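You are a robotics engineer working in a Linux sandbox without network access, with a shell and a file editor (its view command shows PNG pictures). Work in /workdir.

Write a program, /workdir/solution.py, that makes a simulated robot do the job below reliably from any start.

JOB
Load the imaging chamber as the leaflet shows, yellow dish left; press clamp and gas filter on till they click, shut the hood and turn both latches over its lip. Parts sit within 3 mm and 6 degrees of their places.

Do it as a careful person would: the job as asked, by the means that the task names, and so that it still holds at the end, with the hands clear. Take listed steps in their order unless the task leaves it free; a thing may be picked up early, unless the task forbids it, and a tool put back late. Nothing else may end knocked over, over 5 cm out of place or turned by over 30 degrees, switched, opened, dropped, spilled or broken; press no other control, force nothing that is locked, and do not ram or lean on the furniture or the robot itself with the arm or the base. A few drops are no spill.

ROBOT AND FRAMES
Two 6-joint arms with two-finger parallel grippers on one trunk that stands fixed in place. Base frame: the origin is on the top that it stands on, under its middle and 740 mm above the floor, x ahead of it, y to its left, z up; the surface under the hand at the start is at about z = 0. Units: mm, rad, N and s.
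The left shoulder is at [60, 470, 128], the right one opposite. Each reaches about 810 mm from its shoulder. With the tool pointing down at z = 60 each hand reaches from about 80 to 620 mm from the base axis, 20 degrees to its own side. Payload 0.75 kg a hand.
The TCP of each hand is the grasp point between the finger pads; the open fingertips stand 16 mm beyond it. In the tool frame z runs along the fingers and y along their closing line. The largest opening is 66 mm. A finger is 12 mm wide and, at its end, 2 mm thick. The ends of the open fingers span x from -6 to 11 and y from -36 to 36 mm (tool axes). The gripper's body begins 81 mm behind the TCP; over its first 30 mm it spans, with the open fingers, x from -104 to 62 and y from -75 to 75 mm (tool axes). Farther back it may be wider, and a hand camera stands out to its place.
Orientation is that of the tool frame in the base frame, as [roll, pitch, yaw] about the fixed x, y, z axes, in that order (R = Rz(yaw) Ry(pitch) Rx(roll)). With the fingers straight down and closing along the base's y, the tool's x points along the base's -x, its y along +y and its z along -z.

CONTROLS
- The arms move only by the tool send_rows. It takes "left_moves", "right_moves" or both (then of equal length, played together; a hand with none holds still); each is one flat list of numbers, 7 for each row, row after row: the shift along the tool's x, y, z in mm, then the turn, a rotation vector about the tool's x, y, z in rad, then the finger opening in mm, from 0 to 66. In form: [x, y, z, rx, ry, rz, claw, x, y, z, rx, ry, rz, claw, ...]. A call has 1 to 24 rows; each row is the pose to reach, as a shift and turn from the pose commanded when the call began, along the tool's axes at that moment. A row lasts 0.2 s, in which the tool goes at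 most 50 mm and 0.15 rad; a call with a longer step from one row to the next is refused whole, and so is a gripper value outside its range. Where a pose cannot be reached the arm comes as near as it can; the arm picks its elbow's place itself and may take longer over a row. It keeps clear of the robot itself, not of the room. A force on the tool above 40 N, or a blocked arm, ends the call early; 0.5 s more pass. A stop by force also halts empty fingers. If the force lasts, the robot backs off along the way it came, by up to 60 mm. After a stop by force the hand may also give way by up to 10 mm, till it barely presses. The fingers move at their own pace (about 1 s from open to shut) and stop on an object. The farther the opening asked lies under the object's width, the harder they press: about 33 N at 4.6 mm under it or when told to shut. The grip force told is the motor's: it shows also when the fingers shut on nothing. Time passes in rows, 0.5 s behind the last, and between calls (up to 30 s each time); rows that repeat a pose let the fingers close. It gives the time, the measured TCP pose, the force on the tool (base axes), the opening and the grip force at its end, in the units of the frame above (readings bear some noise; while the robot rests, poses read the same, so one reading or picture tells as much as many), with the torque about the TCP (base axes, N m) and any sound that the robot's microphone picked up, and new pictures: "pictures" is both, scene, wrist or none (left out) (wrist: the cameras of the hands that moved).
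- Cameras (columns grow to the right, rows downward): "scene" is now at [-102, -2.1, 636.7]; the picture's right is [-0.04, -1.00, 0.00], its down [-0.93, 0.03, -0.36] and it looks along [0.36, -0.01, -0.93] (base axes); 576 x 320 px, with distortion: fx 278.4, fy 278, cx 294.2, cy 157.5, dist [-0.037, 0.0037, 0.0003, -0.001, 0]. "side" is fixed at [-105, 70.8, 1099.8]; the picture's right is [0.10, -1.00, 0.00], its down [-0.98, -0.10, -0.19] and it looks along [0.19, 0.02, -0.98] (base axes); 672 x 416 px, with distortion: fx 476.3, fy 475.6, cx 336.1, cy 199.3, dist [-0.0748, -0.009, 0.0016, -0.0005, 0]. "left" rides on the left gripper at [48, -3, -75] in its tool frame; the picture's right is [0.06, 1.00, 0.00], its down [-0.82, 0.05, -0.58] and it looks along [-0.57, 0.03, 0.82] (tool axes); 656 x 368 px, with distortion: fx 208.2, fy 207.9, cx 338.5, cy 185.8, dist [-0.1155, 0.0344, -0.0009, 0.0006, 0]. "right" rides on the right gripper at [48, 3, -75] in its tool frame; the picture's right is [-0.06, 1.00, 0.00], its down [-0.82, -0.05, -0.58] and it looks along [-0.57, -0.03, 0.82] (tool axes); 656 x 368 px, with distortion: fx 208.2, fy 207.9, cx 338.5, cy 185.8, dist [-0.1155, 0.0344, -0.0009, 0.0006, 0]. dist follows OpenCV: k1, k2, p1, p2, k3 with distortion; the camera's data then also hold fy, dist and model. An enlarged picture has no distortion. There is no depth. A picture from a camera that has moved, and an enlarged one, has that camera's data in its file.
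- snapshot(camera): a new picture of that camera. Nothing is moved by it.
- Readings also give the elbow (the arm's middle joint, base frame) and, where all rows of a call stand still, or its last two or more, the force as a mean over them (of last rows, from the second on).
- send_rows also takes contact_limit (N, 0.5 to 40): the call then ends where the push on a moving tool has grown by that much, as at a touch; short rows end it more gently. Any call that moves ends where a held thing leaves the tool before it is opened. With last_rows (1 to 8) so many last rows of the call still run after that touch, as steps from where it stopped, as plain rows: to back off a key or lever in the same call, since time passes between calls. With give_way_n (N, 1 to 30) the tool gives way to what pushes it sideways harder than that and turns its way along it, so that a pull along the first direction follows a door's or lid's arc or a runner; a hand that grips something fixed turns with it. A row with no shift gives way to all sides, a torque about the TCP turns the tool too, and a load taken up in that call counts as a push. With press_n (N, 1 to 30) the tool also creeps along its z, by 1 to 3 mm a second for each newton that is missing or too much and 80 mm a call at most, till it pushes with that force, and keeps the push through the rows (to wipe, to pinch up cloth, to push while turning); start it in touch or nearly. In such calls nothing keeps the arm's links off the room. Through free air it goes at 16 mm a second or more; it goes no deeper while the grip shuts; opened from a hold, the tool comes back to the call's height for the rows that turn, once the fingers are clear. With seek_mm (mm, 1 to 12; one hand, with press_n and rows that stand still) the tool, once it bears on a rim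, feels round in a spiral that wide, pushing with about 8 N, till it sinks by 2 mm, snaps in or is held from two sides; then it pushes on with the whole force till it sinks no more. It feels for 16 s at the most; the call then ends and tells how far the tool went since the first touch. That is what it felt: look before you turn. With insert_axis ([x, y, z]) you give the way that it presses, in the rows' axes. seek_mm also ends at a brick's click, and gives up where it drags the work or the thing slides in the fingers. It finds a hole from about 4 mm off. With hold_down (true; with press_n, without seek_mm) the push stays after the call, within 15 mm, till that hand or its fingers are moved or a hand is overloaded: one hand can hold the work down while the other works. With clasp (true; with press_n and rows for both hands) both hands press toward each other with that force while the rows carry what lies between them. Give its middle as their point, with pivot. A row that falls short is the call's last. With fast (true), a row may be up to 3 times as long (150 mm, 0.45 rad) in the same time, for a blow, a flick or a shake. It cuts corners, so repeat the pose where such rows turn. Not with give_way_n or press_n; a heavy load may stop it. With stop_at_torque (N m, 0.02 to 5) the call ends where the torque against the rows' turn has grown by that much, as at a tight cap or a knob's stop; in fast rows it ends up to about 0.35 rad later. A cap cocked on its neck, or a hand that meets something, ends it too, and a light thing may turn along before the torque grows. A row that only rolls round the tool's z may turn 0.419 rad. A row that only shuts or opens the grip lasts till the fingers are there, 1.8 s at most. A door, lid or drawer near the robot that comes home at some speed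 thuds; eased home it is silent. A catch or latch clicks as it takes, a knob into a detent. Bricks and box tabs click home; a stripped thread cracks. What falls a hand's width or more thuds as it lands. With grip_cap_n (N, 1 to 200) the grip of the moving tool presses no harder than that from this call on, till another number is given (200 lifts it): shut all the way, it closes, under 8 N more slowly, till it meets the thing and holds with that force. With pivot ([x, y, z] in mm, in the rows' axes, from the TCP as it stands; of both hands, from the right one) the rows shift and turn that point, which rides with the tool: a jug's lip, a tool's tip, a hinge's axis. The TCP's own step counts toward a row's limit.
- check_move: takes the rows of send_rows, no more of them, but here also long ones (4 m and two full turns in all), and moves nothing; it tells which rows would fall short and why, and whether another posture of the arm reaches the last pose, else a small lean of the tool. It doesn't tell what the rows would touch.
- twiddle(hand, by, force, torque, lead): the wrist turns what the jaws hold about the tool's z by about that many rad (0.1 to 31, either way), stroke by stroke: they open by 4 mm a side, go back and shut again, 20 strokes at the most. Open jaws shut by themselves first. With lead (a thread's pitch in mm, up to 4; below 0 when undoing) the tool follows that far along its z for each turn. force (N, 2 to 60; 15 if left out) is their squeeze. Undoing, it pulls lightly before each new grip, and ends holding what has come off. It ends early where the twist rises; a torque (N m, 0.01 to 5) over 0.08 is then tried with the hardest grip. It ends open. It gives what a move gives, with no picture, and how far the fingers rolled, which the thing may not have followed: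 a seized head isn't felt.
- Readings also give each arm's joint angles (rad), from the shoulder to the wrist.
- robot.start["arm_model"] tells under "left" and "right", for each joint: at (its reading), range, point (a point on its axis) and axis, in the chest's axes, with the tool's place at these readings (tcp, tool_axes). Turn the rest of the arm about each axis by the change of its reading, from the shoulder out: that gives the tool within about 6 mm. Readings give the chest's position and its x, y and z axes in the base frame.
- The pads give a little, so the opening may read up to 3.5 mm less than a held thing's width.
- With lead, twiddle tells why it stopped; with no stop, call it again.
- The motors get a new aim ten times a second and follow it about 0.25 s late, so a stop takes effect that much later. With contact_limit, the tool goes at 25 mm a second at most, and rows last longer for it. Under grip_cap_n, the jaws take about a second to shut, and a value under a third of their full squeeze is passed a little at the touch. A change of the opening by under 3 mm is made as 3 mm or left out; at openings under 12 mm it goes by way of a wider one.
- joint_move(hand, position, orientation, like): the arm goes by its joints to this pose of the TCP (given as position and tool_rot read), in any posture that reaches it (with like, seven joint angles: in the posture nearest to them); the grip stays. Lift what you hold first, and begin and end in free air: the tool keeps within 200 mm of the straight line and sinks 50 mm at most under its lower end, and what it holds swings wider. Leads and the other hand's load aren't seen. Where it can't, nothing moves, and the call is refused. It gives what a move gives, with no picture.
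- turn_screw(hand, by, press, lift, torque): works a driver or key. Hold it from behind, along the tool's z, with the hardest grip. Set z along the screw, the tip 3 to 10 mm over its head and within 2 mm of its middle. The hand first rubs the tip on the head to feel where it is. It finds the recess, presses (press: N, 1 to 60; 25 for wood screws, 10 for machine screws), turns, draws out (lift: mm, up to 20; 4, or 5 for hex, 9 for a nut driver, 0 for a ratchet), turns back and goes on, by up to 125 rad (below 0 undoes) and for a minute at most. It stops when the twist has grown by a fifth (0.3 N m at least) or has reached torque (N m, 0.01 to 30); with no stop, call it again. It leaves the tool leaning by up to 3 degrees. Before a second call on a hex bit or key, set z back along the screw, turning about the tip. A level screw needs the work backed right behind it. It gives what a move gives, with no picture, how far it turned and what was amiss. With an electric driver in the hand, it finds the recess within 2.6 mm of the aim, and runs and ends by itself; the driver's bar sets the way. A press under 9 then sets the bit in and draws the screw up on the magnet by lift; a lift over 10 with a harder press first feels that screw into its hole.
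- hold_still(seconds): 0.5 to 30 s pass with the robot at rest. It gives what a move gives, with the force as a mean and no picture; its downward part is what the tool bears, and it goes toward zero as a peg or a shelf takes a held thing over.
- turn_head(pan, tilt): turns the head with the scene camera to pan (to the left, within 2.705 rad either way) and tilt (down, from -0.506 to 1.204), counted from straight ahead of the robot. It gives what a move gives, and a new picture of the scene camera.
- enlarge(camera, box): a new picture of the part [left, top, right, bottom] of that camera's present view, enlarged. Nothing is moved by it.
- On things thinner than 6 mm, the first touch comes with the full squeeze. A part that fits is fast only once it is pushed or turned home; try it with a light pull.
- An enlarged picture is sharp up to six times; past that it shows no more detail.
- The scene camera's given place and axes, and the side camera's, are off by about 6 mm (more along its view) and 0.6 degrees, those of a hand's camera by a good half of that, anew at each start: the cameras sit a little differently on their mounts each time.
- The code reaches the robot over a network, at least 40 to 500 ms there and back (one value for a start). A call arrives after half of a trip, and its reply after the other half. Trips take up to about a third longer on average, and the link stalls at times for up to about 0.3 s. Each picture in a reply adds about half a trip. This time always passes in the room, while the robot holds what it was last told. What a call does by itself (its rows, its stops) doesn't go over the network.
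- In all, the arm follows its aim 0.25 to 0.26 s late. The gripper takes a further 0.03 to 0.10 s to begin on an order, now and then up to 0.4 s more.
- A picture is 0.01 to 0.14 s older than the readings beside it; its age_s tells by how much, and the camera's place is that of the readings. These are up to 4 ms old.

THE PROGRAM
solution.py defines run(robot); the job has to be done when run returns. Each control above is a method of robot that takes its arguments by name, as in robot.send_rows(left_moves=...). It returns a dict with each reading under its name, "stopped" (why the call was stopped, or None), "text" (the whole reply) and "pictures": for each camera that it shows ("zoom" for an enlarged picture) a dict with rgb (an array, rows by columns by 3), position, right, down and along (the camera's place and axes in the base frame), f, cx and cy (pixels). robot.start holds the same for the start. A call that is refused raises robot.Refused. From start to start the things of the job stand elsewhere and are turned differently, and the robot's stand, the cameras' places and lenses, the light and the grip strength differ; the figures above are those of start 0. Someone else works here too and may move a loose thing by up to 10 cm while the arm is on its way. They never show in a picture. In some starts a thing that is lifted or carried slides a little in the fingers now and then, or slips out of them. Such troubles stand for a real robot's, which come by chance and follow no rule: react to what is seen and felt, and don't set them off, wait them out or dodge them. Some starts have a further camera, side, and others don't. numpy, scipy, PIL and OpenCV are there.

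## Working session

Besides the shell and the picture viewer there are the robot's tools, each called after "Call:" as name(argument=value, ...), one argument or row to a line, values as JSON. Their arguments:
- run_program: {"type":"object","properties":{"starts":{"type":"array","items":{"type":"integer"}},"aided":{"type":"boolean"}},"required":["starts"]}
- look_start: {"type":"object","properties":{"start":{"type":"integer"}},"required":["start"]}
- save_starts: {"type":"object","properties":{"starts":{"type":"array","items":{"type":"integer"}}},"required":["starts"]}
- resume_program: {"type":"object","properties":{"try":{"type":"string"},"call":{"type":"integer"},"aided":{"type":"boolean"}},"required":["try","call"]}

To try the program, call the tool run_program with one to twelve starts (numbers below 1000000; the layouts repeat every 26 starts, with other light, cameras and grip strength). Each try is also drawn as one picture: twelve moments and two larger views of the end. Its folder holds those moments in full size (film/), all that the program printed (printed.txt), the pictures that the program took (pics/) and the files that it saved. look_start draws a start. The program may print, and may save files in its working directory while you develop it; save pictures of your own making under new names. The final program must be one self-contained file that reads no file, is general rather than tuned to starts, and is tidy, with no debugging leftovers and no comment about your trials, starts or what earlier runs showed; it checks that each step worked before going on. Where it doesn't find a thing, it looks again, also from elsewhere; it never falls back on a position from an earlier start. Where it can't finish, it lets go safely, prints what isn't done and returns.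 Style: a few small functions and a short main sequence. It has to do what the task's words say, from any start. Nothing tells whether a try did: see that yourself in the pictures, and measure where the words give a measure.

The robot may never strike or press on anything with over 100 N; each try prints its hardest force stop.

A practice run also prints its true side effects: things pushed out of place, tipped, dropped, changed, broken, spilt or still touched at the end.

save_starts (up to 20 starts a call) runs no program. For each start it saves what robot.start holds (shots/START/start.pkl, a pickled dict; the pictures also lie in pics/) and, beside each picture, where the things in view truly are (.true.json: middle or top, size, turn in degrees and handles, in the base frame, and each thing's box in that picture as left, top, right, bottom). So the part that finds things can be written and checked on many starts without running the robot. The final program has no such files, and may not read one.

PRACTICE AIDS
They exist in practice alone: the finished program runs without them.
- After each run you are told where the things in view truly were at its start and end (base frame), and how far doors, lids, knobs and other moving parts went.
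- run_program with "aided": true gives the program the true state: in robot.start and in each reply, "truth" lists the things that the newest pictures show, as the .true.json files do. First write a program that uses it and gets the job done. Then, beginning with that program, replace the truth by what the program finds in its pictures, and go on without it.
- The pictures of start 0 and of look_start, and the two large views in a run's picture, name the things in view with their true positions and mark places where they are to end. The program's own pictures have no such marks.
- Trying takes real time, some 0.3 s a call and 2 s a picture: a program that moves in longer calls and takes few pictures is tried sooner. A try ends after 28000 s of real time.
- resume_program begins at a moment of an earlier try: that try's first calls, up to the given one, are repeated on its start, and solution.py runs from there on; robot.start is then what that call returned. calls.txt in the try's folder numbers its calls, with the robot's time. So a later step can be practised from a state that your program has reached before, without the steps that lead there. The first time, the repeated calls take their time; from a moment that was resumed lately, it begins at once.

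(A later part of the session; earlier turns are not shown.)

View /workdir/pics/m.png

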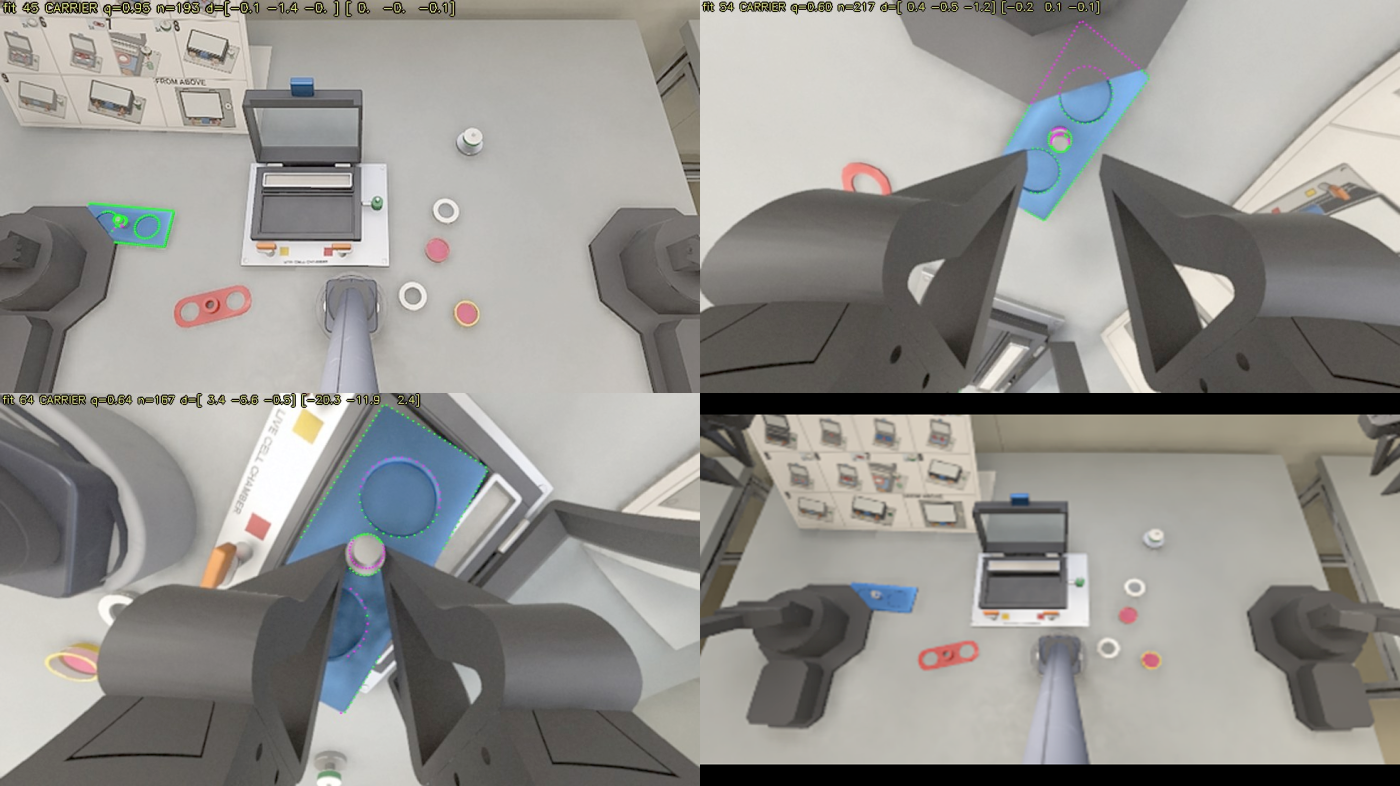

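```bash
cd /workdir; sed -n '/fit 71 FILTER/,$p' runs/037_start61/log.txt | grep -v -E "look err|>> offset|marks" | cut -c1-330 | head -14; echo; for s in 60 79; do grep -B3 -A1 "^left.*left the tool" runs/037_start$s/log.txt | cut -c1-130; done; echo; sed -n '/>> set_down yellow/,/>> put_back/p' runs/037_start62/log.txt | grep -E "^   offset|marks|lower" | cut -c1-100 | tail -32
```

```text
    fit 71 FILTER q=0.69 n=49 d=[-0.2 -0.  -0. ] [-0. -0. -0.]
>> plan_grip carrier
   plan left yaw -102.0 lean -0.0 [-2.3 -1.3 27. ] seat yaw -60.0 2.3s
>> pick carrier
left t=250 rows 1 at [239.7 469.  255.4] F [-2.2  0.1 -2.4] open 32.5  stops so far: 2, the hardest at 40 N
left t=251 rows 1 at [239.8 469.  255.4] F [-1.2  0.3 -1.5] open 32.5  stops so far: 2, the hardest at 40 N
left t=255 rows 14 at [140.5 340.5  77.7] F [0.7 1.5 5. ] open 32.5  stops so far: 2, the hardest at 40 N
left t=256 rows 1 at [140.4 340.6  77.5] F [ 2.6 -1.   3.1] open 32.5  stops so far: 2, the hardest at 40 N
    fit 74 CARRIER q=0.93 n=209 d=[-0.5  0.6 -2. ] [-0.1  0.1 -0. ]
   offset 0.84 -1.97 [-0.5  0.6 -2. ] [ 0.  0. -0.]
left t=259 rows 9 at [139.5 341.   49.7] F [-1.  -0.3  5.9] open 32.5  stops so far: 2, the hardest at 40 N
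left t=262 rows 7 at [139.4 339.2  51.3] F [0.4 0.9 4.8] open 32.5  stops so far: 2, the hardest at 40 N
left t=264 rows 7 at [140.3 339.5  52.5] F [-0.2 -0.9  5.9] open 32.5  stops so far: 2, the hardest at 40 N
left t=266 rows 6 at [140.7 338.1  52.3] F [-0.5 -0.5  5.2] open 32.5  stops so far: 2, the hardest at 40 N

   offset 4.02 0.97 [0.7 3.6 1. ] [ 0.   0.  -0.4]
left t=143 rows 3 at [213.3 241.5  27.7] F [-1.1  1.5  3.8] open 32.1 
left t=144 rows 1 at [213.  241.2  27.5] F [-1.2  1.5  4.6] open 15.1 
left t=146 rows 6 at [214.3 239.   54.2] F [-2.3  3.   0.5] open 0.0 stopped in row 6 (left hand): the held thing left the tool; t
!! the left hand was stopped: stopped in row 6 (left hand): the held thing left the tool; the commanded pose is now the measured o
--
  look err [ 0.7  0.1 -0.5 -2.9 -2.8  1. ] [-3.3  6.1 -0. ]
    fit 67 CARRIER q=0.73 n=131 d=[ 0.2 -0.2 -0. ] [-0.3 -0.   0.2]
>> set_down carrier
left t=193 rows 14 at [208.9 124.3  90.2] F [-0.5 -0.1  0.2] open 0.0 stopped in row 8 (left hand): the held thing left the tool; 
!! the left hand was stopped: stopped in row 8 (left hand): the held thing left the tool; the commanded pose is now the measured o
    fit 51 CARRIER q=0.11 n=117 d=[ 4.4  2.2 -1.8] [-0.4 -0.7 -0.1]
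    fit 52 CARRIER q=0.90 n=121 d=[  0.3   0.5 -18.8] [ 0.1  0.5 -0.2]
>> set_down carrier
left t=197 rows 17 at [150.2 132.6 100. ] F [ 2.8 -7.5  2. ] open 0.0 stopped in row 10 (left hand): the held thing left the tool;
!! the left hand was stopped: stopped in row 10 (left hand): the held thing left the tool; the commanded pose is now the measured 

    fit 232 marks q=0.00 n=4 d=[0. 0. 0.] [0. 0. 0.]
   offset 5.13 -1.84 [ 4.8  1.2 -1.8] [ 0.   0.  -0.2]
    fit 234 marks q=0.76 n=33 d=[2.6 0.6 0.5] [-0.  -0.1  0.2]
    fit 236 marks q=0.97 n=271 d=[ 0.5 -0.5 -0.8] [-0.1 -0.5 -0.4]
    fit 238 marks q=0.95 n=263 d=[0.3 0.2 0.3] [ 0.  -0.1  0. ]
    fit 240 marks q=0.84 n=257 d=[-0.3 -0.3 -0.2] [-0.  0.  0.]
   offset 0.92 0.04 [ 0.7  0.3 -0.1] [0.  0.2 0.2]
>> lower clamp
    fit 243 marks q=0.77 n=1041 d=[-4.5  0.9  0.9] [ 0.2  0.7 -0.1]
    fit 244 marks q=0.56 n=460 d=[0.2 0.3 1.1] [ 0.3 -0.3  0.4]
   offset 1.23 -1.23 [ 1.2  0.1 -1.2] [0. 0. 0.]
    fit 247 marks q=0.51 n=443 d=[ 0.1  1.3 -0.7] [0.4 0.  0.1]
   offset 1.09 -0.41 [ 1.  -0.4 -0.4] [0. 0. 0.]
    fit 249 marks q=0.49 n=313 d=[-0.3  1.  -0.1] [ 0.1 -0.   0.2]
   offset 1.10 -0.47 [ 0.8 -0.7 -0.5] [0. 0. 0.]
    fit 252 marks q=0.35 n=235 d=[ 0.  -0.5  0.2] [ 0.  0. -0.]
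    fit 255 marks q=0.73 n=400 d=[ 1.1 -0.9  2.6] [ 0.2  0.3 -0.4]
    fit 257 marks q=0.72 n=410 d=[-0.1 -0.1  0.3] [0.1 0.1 0. ]
    fit 259 marks q=0.70 n=391 d=[-0.5  0.3 -0.1] [0.  0.1 0. ]
   offset 0.71 1.15 [0.7 0.1 1.1] [-0.1 -0.3 -0.1]
>> lower gas filter
    fit 271 marks q=0.72 n=96 d=[-0.8  2.3  2.1] [0.2 0.2 0. ]
    fit 272 marks q=0.74 n=99 d=[-0.2 -0.   0.2] [0.1 0.2 0.1]
    fit 273 marks q=0.70 n=615 d=[ 0.8  0.7 -2. ] [ 0.2  0.1 -0.1]
    fit 275 marks q=0.78 n=314 d=[ 0.1 -1.1  0.7] [-0.1 -0.   0.1]
    fit 277 marks q=0.84 n=322 d=[-0.1  0.   0. ] [-0.  -0.1 -0. ]
    fit 278 marks q=0.84 n=309 d=[ 0.2  0.1 -0.2] [ 0.  -0.1  0. ]
    fit 279 marks q=0.82 n=175 d=[-1.4  0.7 -0.3] [-0. -0.  0.]
    fit 281 marks q=0.64 n=370 d=[ 2.2 -0.1  3.9] [ 0.1 -0.5 -0.3]
    fit 283 marks q=0.78 n=383 d=[ 0.1 -0.3  0.6] [-0.2 -0.3 -0.1]
    fit 284 marks q=0.70 n=354 d=[-0.1  0.3  0.1] [-0.  -0.1 -0. ]
    fit 285 marks q=0.69 n=187 d=[-1.3 -1.  -0.1] [-0.1 -0.   0. ]
```

```bash
cd /workdir/dev; ls; cat s1_poses.py s2_solids.py
```

```text
a1.pkl
a1.py
a2.py
b.sh
ba.py
ba2.py
base.py
build.sh
c1.py
c2.pkl
c2.py
c3.py
d1.py
d2.py
d3.py
d4.py
e1.py
e2.py
e3.py
e4.py
e5.py
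f1.py
f2.py
f3.py
f4.pkl
f4.py
f5.pkl
f5.py
guard2.pkl
h0.py
j1.py
j2.py
log.txt
m1.py
mm.py
mont.py
old
p1_geom.py
p2_vision.py
s1_poses.py
s2_solids.py
s3_vision.py
s4_cell.py
s5_hand.py
s6_steps.py
sl.py
st.py
stats.py
t1.py
t2.py
t3.py
t4.py
t5.py
t6.py
t7.py
t8.py
t9.py
tools.py
u1.py
u2.py
u3.py
u4.py
u5.py
u6.py
v1.py
v2.py
v3.py
v4.py
v5.py
vt.py
w1.py
w2.py
z0.py
z1.py
ze.py
zn.py
zs.py
zx.py
zy.py
"""Loads the live-cell imaging chamber as its leaflet shows, shuts the hood and latches it.

Things are modelled as convex solids whose outlines are fitted to the pictures: the head camera
finds them, and the hand cameras measure hand, part and seat. Units are mm, rad and N. Poses are
4 x 4 matrices in a level frame that is the base frame as nearly as the head camera can tell.
"""
from contextlib import suppress
from copy import copy
from dataclasses import dataclass
from functools import cache, partial
from itertools import product

import cv2
import numpy as np
from scipy.spatial import ConvexHull
from scipy.spatial.transform import Rotation

PI = np.pi


class Trouble(Exception):
    """A step did not work."""


# ------------------------------------------------------------------ poses

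def frame(at=(0, 0, 0), turn=(0, 0, 0)):
    """The pose with this place and this rotation vector."""
    pose = np.eye(4)
    pose[:3, :3] = cv2.Rodrigues(np.array(turn, float))[0]
    pose[:3, 3] = at
    return pose


def shift(x=0.0, y=0.0, z=0.0):
    return frame(at=(x, y, z))


def spin(x=0.0, y=0.0, z=0.0):
    return frame(turn=(x, y, z))


def inv(matrix):
    return np.linalg.inv(matrix)


def apply(pose, points):
    return np.asarray(points, float) @ pose[:3, :3].T + pose[:3, 3]


def nudge(pose, twist):
    """The pose shifted by twist[:3] and turned about its own origin by twist[3:], in outer axes."""
    moved = frame(turn=twist[3:]) @ pose
    moved[:3, 3] = pose[:3, 3] + twist[:3]
    return moved


def twist_to(pose, goal):
    """The twist that nudges pose to goal."""
    turn = Rotation.from_matrix(goal[:3, :3] @ pose[:3, :3].T).as_rotvec()
    return np.r_[goal[:3, 3] - pose[:3, 3], turn]


def between(start, goal, step):
    """Evenly spaced poses after start up to goal, at most step mm and step / 250 rad apart."""
    twist = twist_to(start, goal)
    count = int(max(np.linalg.norm(twist[:3]), 250 * np.linalg.norm(twist[3:])) / step) + 1
    return [nudge(start, twist * n / count) for n in range(1, count + 1)]


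def yaw_of(pose):
    return np.arctan2(pose[1, 0], pose[0, 0])


def level(pose, z):
    """The upright pose at height z with the same x, y and yaw."""
    return shift(*pose[:2, 3], z) @ spin(z=yaw_of(pose))


def wrap(angle, period):
    return (angle + period / 2) % period - period / 2


def doubt(across, up, tilt, yaw):
    """The covariance of a twist with these standard deviations."""
    return np.diag(np.square([across, across, up, tilt, tilt, yaw]))


# ------------------------------------------------------------------ solids

class Solid:
    """A convex body. Its tone is a weighting of R, G and B that is higher on it than beside it.

    A solid without a tone only stands in the way; a flat one is only a mark on another.
    """

    def __init__(self, corners, tone=None, flat=False, spacing=3.0):
        self.corners, self.tone, self.flat = np.array(corners, float), tone, flat
        hull, edges = ConvexHull(self.corners), []
        for i, k in product(range(len(hull.simplices)), range(3)):
            one, other = hull.equations[i, :3], hull.equations[hull.neighbors[i, k], :3]
            a, b = self.corners[np.delete(hull.simplices[i], k)]
            length = np.linalg.norm(b - a)
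            if i < hull.neighbors[i, k] and one @ other < 0.9999 and length > 0.5:
                count = max(1, round(length / spacing))
                edges += [(a + (b - a) * (n + 0.5) / count, (b - a) / length, one, other) for n in range(count)]
        self.faces, self.edges = np.unique(hull.equations.round(6), axis=0), np.array(edges)
        self.points = np.r_[self.corners, self.edges[::max(1, round(6 / spacing)), 0]]

    def moved(self, pose):
        twin = copy(self)
        twin.corners, twin.points = apply(pose, self.corners), apply(pose, self.points)
        twin.faces, twin.edges = self.faces @ inv(pose), self.edges @ pose[:3, :3].T
        twin.edges[:, 0] += pose[:3, 3]
        return twin

    def outline(self, eye):
        """Rows of: a point on the outline as seen from eye, the edge's way there, the way outward."""
        point, along, one, other = self.edges.transpose(1, 0, 2)
        rim = (((eye - point) * one).sum(1) > 0) != (((eye - point) * other).sum(1) > 0)
        return np.c_[point, along, one + other][rim]

    def covers(self, eye, points, margin=0.0):
        """Which of the points lie behind this body."""
        height = self.faces[:, :3] @ eye + self.faces[:, 3] - margin
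        rate = (points - eye) @ self.faces[:, :3].T
        cross = -height / np.where(np.abs(rate) < 1e-9, 1e-9, rate)
        enter = np.where(rate < 0, cross, 0).max(1)
        leave = np.where(rate >= 0, cross, 1).min(1).clip(max=1)
        return (leave - enter) * np.linalg.norm(points - eye, axis=1) > 0.3

    def distance(self, points):
        """How far the nearest of the points is, at least, outside this body."""
        return (self.faces[:, :3] @ points.T + self.faces[:, 3:]).max(0).min()


def prism(plan, z, tone=None, spacing=3.0):
    """A solid with this plan between two heights, or a flat mark at one height."""
    flat = np.isscalar(z)
    return Solid([(*point, c) for point in plan for c in ((z, z + 0.05) if flat else z)], tone, flat, spacing)


def box(x, y, z, tone=None, spacing=3.0):
    return prism(list(product(x, y)), z, tone, spacing)


def disc(radius, z, tone=None, at=(0, 0)):
    angles = np.linspace(0, 2 * PI, 16 if tone is None else 32, endpoint=False)
    return prism(at + 1.003 * radius * np.c_[np.cos(angles), np.sin(angles)], z, tone, 3.0 if tone else 10.0)


def moved(solids, pose):
    return [solid.moved(pose) for solid in solids]


def both(size):
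    return -size, size


def against(tone):
    return tuple(-weight for weight in tone)


# ------------------------------------------------------------------ shapes of the job's things

BRIGHT, DARK, ANY = (.33, .33, .33), (-.33, -.33, -.33), (0, 0, 0)
RED, GREEN, BLUE = (.7, -.7, 0), (-.7, .7, 0), (-.7, 0, .7)
YELLOW, ORANGE, CREAM = (.2, .5, -.7), (.7, 0, -.7), (.9, .1, -.5)

CHAMBER = [box((-97, 74.8), (-126.8, 98.9), 8, ANY, 6), box((-96, 74), (-126, 98), (0, 7.5), spacing=10),
           box(both(59.8), both(84.85), (8, 23.9), DARK), box((57, 75), both(70), (7, 28), spacing=10),
           box((-83, -69.2), (27.1, 40.9), 8, YELLOW), box((-83, -69.2), (-40.9, -27.1), 8, RED),
           disc(8.5, (8, 25.9), GREEN, (0, -110)), disc(3.5, (26, 35.5), at=(0, -110))]
LATCH = [box(both(3.05), both(13.4), (33.4, 48), ORANGE, 1.5), disc(8, (8.5, 33))]
HOOD = [box((-122.7, -3.2), both(84.8), (0.8, 33.7), DARK, 6), box((-130, -123), both(71), (0, 4)),
        box((-144.7, -123), both(15.1), (18.9, 30.6), BLUE)]
HINGE, HOOD_OPEN, HANDLE = shift(63, 0, 24), np.radians(105), (-137.5, 0, 24.7)
LEAFLET = [Solid([(x + thick, y, z) for x, z in ((-96, 1), (50, 260)) for y in both(210) for thick in (0, .1)],
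                 CREAM, flat=True, spacing=12),
           Solid([(x, y, z) for x, z in ((-94, 0), (52, 259), (96, 0)) for y in both(209)], spacing=15)]

TROUGH = [box(both(70), both(11.75), 19, ANY), box(both(67.2), both(9), 19, DARK),
          box(both(66), both(8), 15, BRIGHT), box(both(69.9), both(11.7), (0, 14.9), spacing=6),
          *(box(x, y, (14.9, 18.9), spacing=10) for side in both(1) for x, y in (
              (both(69.9), (9.1 * side, 11.7 * side)), ((67.3 * side, 69.9 * side), both(11.7))))]
CARRIER = [box(both(70), both(29.9), 7, BLUE), box(both(69.9), both(29.8), (0, 6.9), spacing=6),
           disc(19.2, 7, DARK, (34, 0)), disc(19.2, 7, DARK, (-34, 0)),
           disc(8.05, 22.1, against(BLUE)), disc(7.9, (7, 22)), disc(5.95, 32.8, against(BLUE)), disc(5.8, (22, 32.7))]
DISH = [disc(17.7, 14, ORANGE), disc(15.5, 14, against(ORANGE)), disc(18, (2, 8.7), ORANGE), disc(15, (8.7, 13.9))]
COVER = [disc(20.5, (0, 9.5), ANY), disc(20.5, 9.5, BRIGHT), disc(13.2, 9.5, DARK)]
CLAMP_PLAN = [(a * x, b * y) for x, y in ((57.2, 0), (56.2, 8), (51.2, 17), (42.1, 22))
              for a, b in product(both(1), both(1))]
CLAMP = [prism(CLAMP_PLAN, 2.7, RED), prism(CLAMP_PLAN, (0, 2.6), spacing=6),
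         disc(13.7, 2.7, against(RED), (34, 0)), disc(13.7, 2.7, against(RED), (-34, 0)),
         disc(11.1, (2.7, 16.9)), disc(11.2, 17, ANY), disc(6.25, 17, DARK)]
FILTER = [disc(15.15, 15.5, GREEN), disc(15, 23, BRIGHT), disc(15.1, (15.6, 22.9)),
          disc(5.5, (0, 15.5)), disc(3, (23, 32))]
PEG = [disc(21.7, (0, 8))]
CLUTTER = [box(both(900), both(900), (0, 27), spacing=900)]  # where a loose thing may have been put unseen


# ------------------------------------------------------------------ shapes of the robot

MAST = [disc(51, (0, 45)), disc(42, (45, 100)),
        Solid([(x + a, b, z) for x, z in ((-3, 100), (-125, 450)) for a, b, _ in disc(19, 0).corners], spacing=15)]
BASES = [disc(radius, z, at=(60, y)) for y in both(470) for radius, z in ((108, (0, 12)), (70, (12, 150)))]
TIPS = shift(2.6, 0, 16)                                  # the middle of the fingertips, in the tool frame
DOWN = spin(y=PI)
FINGER = np.array([(-2.3, -.1, 15.9), (7.55, -.1, 16.05), (7.5, 1.45, 16.2), (-2.3, 1.45, 15.9),
                   (-19.06, 4.57, -30), (14.7, 17.7, -20), (15.5, 0, -20), (-17, 17.7, -30)])
FINGER_BULK = np.array([(x, y, z) for x, z, thick in ((-2.5, 16, 2), (7.7, 16, 2), (-21, -35, 25), (26, -35, 25),
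                                                      (-21, -81, 28), (30, -81, 28)) for y in (0, thick)])
GRIPPER = [box(both(27), both(75), (-111, -81), spacing=10), box((30, 68), both(22), (-111, -68), spacing=10),
           box((-104, -27), both(20), (-150, -96), spacing=15), box(both(35), both(40), (-230, -111), spacing=20)]


def fingers(shape, opening, tone=None, spacing=1.5):
    return [Solid((shape + (0, opening / 2, 0)) * (1, side, 1), tone, spacing=spacing) for side in both(1)]


@cache
def hand_solids(opening):
    return fingers(FINGER_BULK, opening, spacing=6) + GRIPPER
```

```bash
cd /workdir/dev; cat s5_hand.py
```

```text
# ------------------------------------------------------------------ arms

UPPER_ARM, ELBOW_BEND, FOREARM, WRIST = 305.9, 0.197, 300.0, 200.0
FRICTION = np.array([1.2, 11, 7, 1, 3, 1.5]) / 1000         # how far each joint trails its command
PARK = (250, 470, 260)


class Arm:
    """The kinematics of one arm."""

    def __init__(self, side):
        self.side, self.sign = side, 1 if side == "left" else -1
        self.shoulder = np.array([60, 470 * self.sign, 128])
        self.yaw = -self.sign * PI / 2                    # with this yaw its camera looks toward the chamber
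        self.home = shift(PARK[0], PARK[1] * self.sign, PARK[2]) @ spin(z=self.yaw) @ DOWN

    def forward(self, q):
        upper, fore = q[1] + ELBOW_BEND, q[1] + q[2]
        return (shift(*self.shoulder) @ spin(z=q[0]) @ spin(y=upper) @ shift(z=UPPER_ARM) @ spin(y=fore - upper)
                @ shift(z=FOREARM) @ spin(z=q[3]) @ spin(y=q[4]) @ spin(z=q[5]) @ shift(z=WRIST))

    def wrist(self, pose):
        return apply(pose, (0, 0, -WRIST)) - self.shoulder

    def inverse(self, pose):
        x, y, z = self.wrist(pose)
        span, pan, pitch = np.linalg.norm((x, y, z)), np.arctan2(y, x), np.arctan2(np.hypot(x, y), z)
        upper, fore = (pitch + side * np.arccos(np.clip((a * a + span * span - b * b) / (2 * a * span), -1, 1))
                       for side, a, b in ((-1, UPPER_ARM, FOREARM), (1, FOREARM, UPPER_ARM)))
        rest = inv(spin(z=pan) @ spin(y=fore)) @ pose
        return np.array([pan, upper - ELBOW_BEND, fore - upper + ELBOW_BEND, np.arctan2(rest[1, 2], rest[0, 2]),
                         np.arccos(rest[2, 2]), np.arctan2(rest[2, 1], -rest[2, 0])])

    def slack(self, pose):
        """About how many mm the pose is inside of what the arm reaches well."""
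        q = self.inverse(pose)
        return min(598 - np.linalg.norm(self.wrist(pose)), 100 * min(q[4] - 0.4, 2.1 - q[4], 2.9 - abs(q[5])))


class Hand(Arm):
    """An arm that learns its own errors from pictures and moves to true poses."""

    def __init__(self, cell, side):
        super().__init__(side)
        self.cell, self.robot, self.reply = cell, cell.robot, cell.robot.start
        self.error = np.zeros(9)                          # of the six joint readings and of the shoulder's place
        self.doubt = np.diag(np.square([.03] * 6 + [8] * 3))
        self.lead, self.sag = np.zeros(6), np.zeros(6)    # what the joints' commands get added
        self.aim, self.opening = self.read_pose(), 66
        self.mount = self.told_mount = inv(self.aim) @ View(self.reply["pictures"][side]).pose
        self.looked_from = self.inverse(self.aim)
        self.clicked = False
        self.load, self.hold = None, None                 # the part in the fingers and its pose in the tool frame
        self.taken = None                                 # the tool's pose, the hold and the errors at the pick

    def reading(self, name):
        return self.reply[f"{self.side}_{name}"]

    def read_pose(self):
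        pose = shift(*self.reading("position"))
        pose[:3, :3] = Rotation.from_euler("xyz", self.reading("tool_rot")).as_matrix()
        return pose

    def pose(self, change=0.0):
        error = self.error + change
        return shift(*error[6:]) @ self.forward(self.inverse(self.read_pose()) + error[:6])

    def joints_for(self, pose):
        """What the joints read when the tool truly has this pose."""
        return self.inverse(shift(*-self.error[6:]) @ pose) - self.error[:6]

    def rows(self, aims, opening):
        steps = [twist_to(np.eye(4), inv(self.aim) @ aim) for aim in aims]
        return {f"{self.side}_moves": [float(number) for step in steps for number in (*step, opening)]}

    def reaches(self, poses, opening, spare):
        """Whether the robot's own guard lets the hand come to these poses, with some mm to spare."""
        inward = shift(*-spare * poses[0][:2, 3] / np.linalg.norm(poses[0][:2, 3]), -spare / 2)
        aims = [self.forward(self.joints_for(inward @ pose) + self.sag) for pose in (shift(z=60) @ poses[0], *poses)]
        return "short" not in self.robot.check_move(**self.rows(aims, opening))["text"]

    def send(self, aims, **options):
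        for first in range(0, len(aims), 24):
            self.reply = self.robot.send_rows(**self.rows(aims[first:first + 24], self.opening), **options)
            self.aim = aims[first:first + 24][-1]
            self.clicked |= any(sound in self.reply.get("heard", "") for sound in ("click", "snap"))
            if self.reply["stopped"] or "out of reach" in self.reply["text"]:
                self.aim, self.lead, self.sag = self.read_pose(), np.zeros(6), np.zeros(6)
                raise Trouble(f"the {self.side} hand was stopped: {self.reply['stopped'] or 'out of reach'}")

    def follow(self, poses, **options):
        """Moves through true poses, leading each joint by its friction."""
        aims, last = [self.aim], self.inverse(self.read_pose())
        for pose in poses:
            joints = self.joints_for(pose)
            moves = np.abs(joints - last) > 0.0005 + FRICTION / 5
            self.lead = np.where(moves, FRICTION * np.sign(joints - last), self.lead)
            last = np.where(moves, joints, last)
            aims += between(aims[-1], self.forward(joints + self.lead + self.sag), 35)
        self.send(aims[1:] + aims[-1:], **options)

    def go(self, *goals, step=20.0):
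        starts = (self.pose(), *goals)
        self.follow([pose for start, goal in zip(starts, goals) for pose in between(start, goal, step)])

    def settle(self, goal, within=0.7):
        """Comes down on goal in free air, again and again, learning how the joints sag."""
        for _ in range(5):
            run_up = shift(z=5) @ goal
            self.follow(between(self.pose(), run_up, 6) + between(run_up, goal, 1.3))
            if self.reading("wrist_force")[2] > 15:
                raise Trouble(f"something is in the way of the {self.side} hand")
            miss = twist_to(self.pose(), goal)
            self.sag = (self.sag + 0.5 * (self.joints_for(goal) - self.inverse(self.read_pose()))).clip(-.03, .03)
            if np.linalg.norm(miss[:2]) < within and np.linalg.norm(miss[2:] * (.5, 40, 40, 70)) < 2 * within:
                return

    def push(self, height, force):
        """Goes straight down, step by step, to this height, this force or a click."""
        for _ in range(30):
            if self.pose()[2, 3] < height or self.reading("wrist_force")[2] > force or self.clicked:
                break
            self.send([shift(z=-1.5) @ self.aim])

    def jaws(self, opening, force=200):
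        self.opening = float(opening)
        self.send([self.aim], grip_cap_n=force)
        return self.reading("opening")

    # -------------------------------------------------------------- looking

    def aim_view(self, view, but=None):
        """Gives the view its camera's true pose and all that stands in its way."""
        view.pose = self.pose() @ self.mount
        view.blockers = moved(fingers(FINGER_BULK, self.reading("opening"), spacing=20), self.pose())
        if self.load:
            self.load.pose = self.pose() @ self.hold
        view.blockers += MAST + [solid for thing in self.cell.known(but) if not thing.fixed for solid in thing.body()]

    def snapshot(self):
        self.send([self.aim], pictures="wrist")
        return View(self.reply["pictures"][self.side])

    def find_fingers(self):
        """Measures how the camera sits on the gripper."""
        for opening in (40, 25, 55):
            shapes = fingers(FINGER, self.jaws(opening), DARK)
            view = self.snapshot()
            view.pose = self.told_mount
            pose, quality, _ = fit(view, shapes, np.eye(4), doubt(3, 3, .006, .006), tries=6)
            if quality > 0.3:
                self.mount = inv(pose) @ self.told_mount
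                return
        raise Trouble(f"the {self.side} camera does not show its fingers")

    def look(self, at=None):
        """Takes a picture, learns the arm's errors from where it shows the chamber, and returns it."""
        view, chamber, joints = self.snapshot(), self.cell.chamber.pose, self.inverse(self.read_pose())
        drift = 0.001 + 0.006 * min(1, np.linalg.norm(joints - self.looked_from))
        self.doubt, self.looked_from = self.doubt + np.diag(np.square([drift] * 6 + [100 * drift] * 3)), joints
        self.aim_view(view)
        tool = self.pose()
        slope = np.array([twist_to(tool, self.pose(1e-4 * change)) * 1e4 for change in np.eye(9)]).T
        seeming = slope + np.r_[np.cross(slope[3:].T, (chamber - tool)[:3, 3]).T, np.zeros((3, 9))]
        marks = self.cell.landmarks(at)
        found, quality, information = fit(view, marks, chamber, seeming @ self.doubt @ seeming.T)
        if quality > 0.4:
            gain = self.doubt @ slope.T @ inv(slope @ self.doubt @ slope.T)
            for _ in range(3):
                self.error = self.error + gain @ twist_to(self.pose(), chamber @ inv(found) @ tool)
            self.doubt = inv(inv(self.doubt) + seeming.T @ information @ seeming / 4)
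        self.aim_view(view, at)
        view.blockers += moved(marks, chamber)
        return view

    def measure(self, thing, covariance):
        """Looks at a thing near where it is thought to be, and returns its pose."""
        view = self.look(thing)
        pose, quality, _ = fit(view, thing.solids, thing.pose, covariance)
        if quality < 0.6:
            other, better, _ = fit(view, thing.solids, thing.pose, 9 * covariance, tries=8)
            if better > quality + 0.15:
                pose, quality = other, better
        if quality < 0.35:
            thing.pose = thing.pose if thing.fixed else None
            raise Trouble(f"the {thing.name} is not where it was")
        return pose

    # -------------------------------------------------------------- finding a way

    def gaps(self, pose, others, opening):
        """How far the hand at this pose, with its load, stays from each of the other solids."""
        own = hand_solids(round(opening)) + (moved(self.load.solids, self.hold) if self.load else [])
        own = [solid for solid in own if not solid.flat]
        points = apply(pose, np.vstack([solid.points for solid in own]))
        gaps = np.array([other.distance(points) for other in others if not other.flat])
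        for n, other in enumerate(other for other in others if not other.flat):
            if gaps[n] < 40:
                local = apply(inv(pose), other.points)
                gaps[n] = min(gaps[n], *(solid.distance(local) for solid in own))
        return gaps

    def travel(self, goal, margin=15):
        """Goes to goal, or as little over it as leaves room, on a low and short way."""
        start, others, ways = self.pose(), self.cell.bodies(self.load) + CLUTTER, []

        def lift(pose):
            return next((z for z in range(0, 260, 15) if self.slack(shift(z=z) @ pose) > 0
                         and self.gaps(shift(z=z) @ pose, others, self.opening).min() > margin), np.inf)

        for aside in ((0, 0), (-70, 0), (70, 0), (0, 130), (0, -130), (-130, 130), (-130, -130), (130, 0)):
            middle = shift(*aside) @ nudge(start, twist_to(start, goal) / 2)
            line = [start, *between(start, middle, 20), *between(middle, goal, 20)]
            lifts = np.array([0, *map(lift, line[1:])], float)
            ways.append((len(line) + lifts[1:-1].max() / 5, line, lifts))
            if lifts[1:-1].max() <= 75:
                break
        cost, line, lifts = min(ways, key=lambda way: way[0])
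        if not np.isfinite(cost + lifts[-1]):
            raise Trouble(f"the {self.side} hand finds no way")
        lifts[:-1] = np.max([lifts[:-1], lifts[1:], np.r_[0, lifts[:-2]]], axis=0)
        self.go(*(shift(z=z) @ pose for z, pose in zip(lifts, line)), step=30)

    def parked(self):
        return np.linalg.norm(twist_to(self.read_pose(), self.home)) < 20

    def park(self):
        """Goes to the parking place, and stands there with a command that is known exactly."""
        start = self.pose()
        if self.parked():
            return
        if self.cell.cameras:
            self.travel(self.home)
        else:                                             # nothing is known yet: back, and high over all
            self.go(shift(PARK[0] - start[0, 3], 0, max(0, PARK[2] - start[2, 3])) @ start, self.home, step=30)
        angles = Rotation.from_matrix(self.home[:3, :3]).as_euler("xyz").tolist()
        self.reply = self.robot.joint_move(hand=self.side, position=self.home[:3, 3].tolist(), orientation=angles)
        self.aim = self.home
```

```bash
cd /workdir/dev; cat s6_steps.py; cat b.sh
```

```text
# ------------------------------------------------------------------ the steps of the job

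# Where to aim beside a place, in turn: away from the shoulder and sideways. A pressing hand drifts outward.
AIMS = ((-1.2, 0), (-2, .4), (-.5, -.4), (-1.2, 1), (-1.2, -1), (0, .4), (-2.5, -.4))


def tool_at(tips, yaw, lean=0.0):
    """The tool's pose with its fingertips at a pose's origin, leaning about its closing line."""
    return tips @ shift(z=5 * abs(np.sin(lean))) @ spin(z=yaw) @ DOWN @ spin(y=lean) @ inv(TIPS)


def strain(hand, pose, others, opening):
    """How cramped, far or awkward it is for the hand to come down to this pose; infinite if it cannot."""
    slack = min(hand.slack(shift(z=z) @ pose) for z in (0, 50))
    awkward = 8 * wrap(yaw_of(pose @ DOWN) - hand.yaw, 2 * PI) ** 2 + 150 * (1 + pose[2, 2])
    if slack < -15 or awkward > 70:
        return np.inf
    gaps = np.min([hand.gaps(shift(z=z) @ pose, others, opening) for z in (0, 25, 50)], axis=0)
    cramped = np.square((12 - gaps).clip(min=0)).sum() + 500 * (gaps.min() < 1)
    return awkward + cramped + np.square(min(0, slack - 15)) if gaps.min() > -3 else np.inf


def cheapest(plans, opening, what):
    """Of plans (cost, hand, ways, choice), the hand and choice of the best whose ways are in reach."""
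    trials = [(plan[0] + extra, spare, *plan[1:]) for plan in plans if plan[0] < np.inf
              for spare, extra in ((12, 0), (6, 30), (0, 150))]
    for _, spare, hand, ways, choice in sorted(trials, key=lambda trial: trial[0])[:150]:
        if all(hand.reaches(way, opening, spare) for way in ways):
            return hand, choice
    raise Trouble(f"no hand reaches {what}")


def grips(part):
    """The ways to take a part: how far along it, the turn about it, the lean, and the sideways roll of the hand."""
    leans = np.radians((0, -9, -18, 9))
    if part.solids is TROUGH:
        return product((0, -25, 25, -45, 45), (0, PI), leans, np.radians((0, -10, 10, -20, 20)))
    return product([0], np.radians(range(0, 360, 15)), leans, [0])


def lowering_pose(part):
    """The part's pose as it is let go. The trough leans forward, to keep the gripper off the hood."""
    return part.place() @ shift(z=2) @ spin(x=np.radians(-11)) if part.solids is TROUGH else part.place()


def plan_grip(cell, part):
    """The hand, its pose on the lying part, its pose on the lifted part, and the pose at which the part is let go."""
    others, plans = cell.bodies(part), []

    @cache
    def strain_at_seat(hand, along, turn, lean):
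        grip = tool_at(shift(along, 0, part.tips), turn, lean)
        return strain(hand, lowering_pose(part) @ grip, others, part.width + 6)

    for hand, (along, turn, lean, roll) in product(cell.hands, grips(part)):
        grip, hold = (tool_at(shift(along, 0, part.tips) @ spin(x=angle), turn, lean) for angle in (roll, 0))
        cost = abs(along) / 2 + 150 * abs(roll) + strain(hand, part.pose @ grip, others, part.width + 16)
        cost += 40 * sum(len(between(failed, part.pose @ grip, 20)) == 1 for failed in part.tried)
        for way in np.radians(range(0, 360, 180 if part.period else 15)) if cost < np.inf else []:
            goal = lowering_pose(part) @ spin(z=way)
            seating = strain_at_seat(hand, along * np.cos(way), round((turn + way) % (2 * PI), 4), lean)
            plans.append((cost + seating, hand, ([part.pose @ grip], [goal @ hold]), (grip, hold, goal)))
    return cheapest(plans, part.width + 16, f"the {part.name} and its place")


def pick(hand, part, grip, hold):
    """Comes down on the part, measuring it on the way, and lifts it."""
    planned = part.pose
    part.tried += (planned @ grip,)
    hand.jaws(min(66, part.width + 16))
    hand.look()
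    hand.travel(shift(z=55) @ part.pose @ grip)
    for height, across in ((28, 8), (3, 2), (0, 2)):
        pose = hand.measure(part, doubt(across, across / 2, .01, across / 100))
        part.pose = level(pose, pose[2, 3])
        if offset(part, part.pose, planned)[0] > 20:
            raise Trouble(f"the {part.name} has been moved")
        if height:
            hand.settle(shift(z=height) @ part.pose @ grip, within=1)
    hand.go(part.pose @ grip, step=3)
    if abs(hand.jaws(0) - part.width + 1) > 3.5:
        raise Trouble(f"the {part.name} is not in the fingers")
    hand.load, hand.hold = part, inv(hand.pose()) @ part.pose @ grip @ inv(hold)
    hand.taken = hand.pose(), hand.hold, hand.error
    hand.go(shift(z=25) @ hand.pose(), step=6)
    watch(hand, doubt(2, 2, .04, .04))


def watch(hand, covariance=doubt(1.5, 1.5, .02, .02)):
    """Measures the held part anew, and returns its pose."""
    pose = hand.measure(hand.load, covariance)
    hand.hold = inv(hand.pose()) @ pose
    if hand.hold[:3, 2] @ hand.taken[1][:3, 2] < np.cos(0.25):
        raise Trouble(f"the {hand.load.name} has turned in the fingers")
    return pose


def offset(part, pose, goal):
    """How far the part's outline is beside and above where it would be at goal."""
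    corners = part.solids[0].corners * (1, 1, 0) if part.period else np.zeros((1, 3))
    away = apply(pose, corners) - apply(goal, corners)
    return np.hypot(*away[:, :2].T).max(), away[:, 2].max()


def line_up(hand, goal):
    """Holds the part exactly at goal."""
    for _ in range(4):
        hand.settle(goal @ inv(hand.hold))
        beside, above = offset(hand.load, watch(hand), goal)
        if beside < 1 and abs(above) < 3:
            return


def lower(hand, part, goal):
    """Lowers the part to goal and tells whether it got home. Only one that is nearly home is pressed hard."""
    tool = goal @ inv(hand.hold)
    hand.clicked = False
    hand.go(shift(z=part.entry / 2) @ tool, step=1.3)
    hand.push(tool[2, 3] - 0.3, 14)
    if part.clicks and hand.pose()[2, 3] < tool[2, 3] + 4:
        with suppress(Trouble):
            hand.push(tool[2, 3] - 5, 35)
    hand.go(hand.pose())
    return hand.clicked if part.clicks else offset(part, watch(hand), goal)[1] < 1.5


def aims_at(hand, goal):
    outward = spin(z=hand.inverse(hand.pose())[0])
    return [shift(*apply(outward, (out, aside, 0))) @ goal for out, aside in AIMS]


def set_down(hand, part, goal):
    """Carries the part over its place and lowers it, aiming a little differently each time it catches."""
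    hand.travel(shift(z=part.entry + 20) @ goal @ inv(hand.hold))
    watch(hand, doubt(3, 3, .05, .05))
    hand.settle(shift(z=part.entry + 15) @ goal @ inv(hand.hold), within=1.5)
    for aim in aims_at(hand, goal):
        watch(hand)
        line_up(hand, shift(z=part.entry + 4) @ aim)
        if lower(hand, part, aim):
            return
        hand.go(shift(z=part.entry + 10) @ goal @ inv(hand.hold), step=3)
    raise Trouble(f"the {part.name} does not go into its place")


def let_go(hand, width):
    hand.load, hand.clicked = None, False
    hand.jaws(min(66, width + 9))
    hand.go(hand.pose() @ shift(z=-25), step=5)


def load(cell, part):
    """Puts a part in its place, and makes sure by its click or by a picture that it sits there."""
    if part.fixed:
        return
    cell.survey()
    hand, (grip, hold, goal) = plan_grip(cell, part)
    pick(hand, part, grip, hold)
    set_down(hand, part, goal)
    part.pose, part.fixed = part.place(), part.clicks
    let_go(hand, part.width)
    if not part.fixed:
        part.pose = hand.measure(part, doubt(2, 2, .03, .02))
        beside, above = offset(part, part.pose, part.place())
        if beside > 3 or above > 2:
            raise Trouble(f"the {part.name} does not sit in its place")
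        part.pose, part.fixed = level(part.pose, part.place()[2, 3]), True


def hood_angle(cell, view, guesses):
    """Measures how far the hood stands open."""
    hinge, covariance = cell.hood_at(0), doubt(.5, .5, .003, .003)
    covariance[3:, 3:] += np.outer(hinge[:3, 1], hinge[:3, 1]) * 0.08 ** 2
    pose, quality, _ = max((fit(view, HOOD, cell.hood_at(angle), covariance) for angle in guesses),
                           key=lambda result: result[1])
    if quality < 0.35:
        raise Trouble("the hood is not found")
    turned = inv(hinge) @ pose
    angle = np.arctan2(turned[0, 2], turned[0, 0])
    angle = HOOD_OPEN if angle > HOOD_OPEN - 0.07 else max(0, angle)
    cell.hood.pose = cell.hood_at(angle)
    return angle


def shut_hood(cell):
    """Holds the handle so lightly that it swivels in the fingers, and eases the hood home."""
    def grip(angle, lean):
        handle = shift(*apply(cell.hood_at(angle), HANDLE))
        return handle @ tool_at(shift(), yaw_of(cell.chamber.pose), lean * angle / HOOD_OPEN) @ shift(z=6)

    view = cell.close_up("scene", cell.picture("scene"), [box(both(130), both(90), (0, 170))], cell.chamber.pose)
    view.blockers = MAST
    start, others, plans = hood_angle(cell, view, np.linspace(HOOD_OPEN, 0, 10)), cell.bodies(cell.hood), []
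    for hand, lean in product(cell.hands, np.radians((0, -8, -16))):
        way = [grip(angle, lean) for angle in (start, 0)]
        plans.append((sum(strain(hand, pose, others, 40) for pose in way), hand, [[pose] for pose in way], lean))
    hand, lean = cheapest(plans, 40, "the hood")
    hand.jaws(50)
    hand.travel(shift(z=45) @ grip(start, lean))
    for height in (15, 0):
        hand.look()
        hand.settle(shift(z=height) @ grip(start, lean), within=1)
    if abs(hand.jaws(0, force=10) - 29) > 4:
        raise Trouble("the hood's handle is not in the fingers")
    hand.follow([grip(angle, lean) for angle in np.radians(np.r_[102:15:-3, 15:7:-1, 7:-1.2:-.25]) if angle < start])
    hand.push(grip(0, lean)[2, 3] - 5, 8)
    cell.hood.pose = cell.hood_at(0)
    let_go(hand, 30)
    hand.go(shift(z=40) @ hand.pose())
    if hood_angle(cell, hand.look(cell.hood), [0]) > 0.02:
        raise Trouble("the hood is not shut")


def turn_latch(cell, latch, by):
    """Turns a latch about its axis, with the hand leaning away from the hood."""
    start, others, plans = shift(*latch.pose[:3, 3]) @ spin(z=yaw_of(cell.chamber.pose)), cell.bodies(latch), []

    def grip(share, yaw, lean):
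        return start @ shift(z=40) @ spin(y=-lean) @ tool_at(shift(), yaw + share * by)

    def share_turned():
        turn = yaw_of(inv(start) @ hand.measure(latch, doubt(.5, .5, .005, .3)))
        latch.pose = start @ spin(z=turn)
        return wrap(turn / by - 0.5, 2) + 0.5

    for hand, yaw, lean in product(cell.hands, both(PI / 2), np.radians((0, 3, 6))):
        way = [grip(share, yaw, lean) for share in (0, .5, 1)]
        plans.append((sum(strain(hand, pose, others, 14) for pose in way), hand, [way], (yaw, lean)))
    hand, choice = cheapest(plans, 16, f"the {latch.name}")
    hand.jaws(40)
    hand.travel(shift(z=45) @ grip(0, *choice))
    share = share_turned()
    hand.jaws(16)
    for height in (22, 12):
        hand.look()
        hand.settle(shift(z=height) @ grip(share, *choice))
    hand.go(grip(share, *choice), step=3)
    if abs(hand.jaws(0) - 6) > 3:
        raise Trouble(f"the {latch.name} is not in the fingers")
    hand.follow([grip(share, *choice) for share in np.linspace(share, 1.02, 20)])
    latch.pose = start @ spin(z=by)
    let_go(hand, 6)
    if share_turned() < 0.95:
        raise Trouble(f"the {latch.name} is not turned home")


def put_back(hand, part):
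    """Stands the part down where it was picked up, with the arm as it was then."""
    with suppress(Trouble):
        hand.go(shift(z=20) @ hand.pose())
    tool, first_hold, hand.error = hand.taken
    tool = shift(*(tool @ (first_hold - hand.hold))[:3, 3]) @ tool
    hand.travel(shift(z=45) @ tool)
    for aim in aims_at(hand, tool):
        hand.settle(shift(z=part.entry + 4) @ aim)
        hand.push(tool[2, 3] - 3, 12)
        if hand.pose()[2, 3] < tool[2, 3] + 3:
            break
    hand.go(hand.pose())


def clear_hands(cell):
    """Puts back a part that is still held, lets go and parks."""
    for hand in cell.hands:
        if hand.load:
            if hand.jaws(0) > hand.load.width - 5:
                put_back(hand, hand.load)
            hand.load.pose = None
        if not hand.parked():
            with suppress(Trouble):
                let_go(hand, hand.reading("opening"))
            hand.park()


def attempt(cell, step, *details):
    """Tries a step a few times, each time with the hands clear at first, and tells whether it worked."""
    for _ in range(5):
        try:
            clear_hands(cell)
            step(cell, *details)
            return True
        except (Trouble, cell.robot.Refused) as trouble:
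            print(trouble)
    return False


def run(robot):
    cell = Cell(robot)
    steps = [("find the chamber", Cell.set_up),
             *((f"load the {part.name}", load, part) for part in cell.parts),
             ("shut the hood", shut_hood),
             *((f"turn the {latch.name}", turn_latch, latch, by) for latch, by in zip(cell.latches, both(PI / 2)))]
    while steps and attempt(cell, *steps[0][1:]):
        steps.pop(0)
    if not attempt(cell, clear_hands):
        steps.append(("clear the hands", clear_hands))
    print("Not done: " + ", ".join(name for name, *_ in steps) if steps else "The chamber is loaded, shut and latched.")
#!/bin/bash
cd /workdir/dev; cat s[1-8]_*.py z0.py z1.py "$@" > ../solution.py; python3 -c "exec(open('../solution.py').read())"
```

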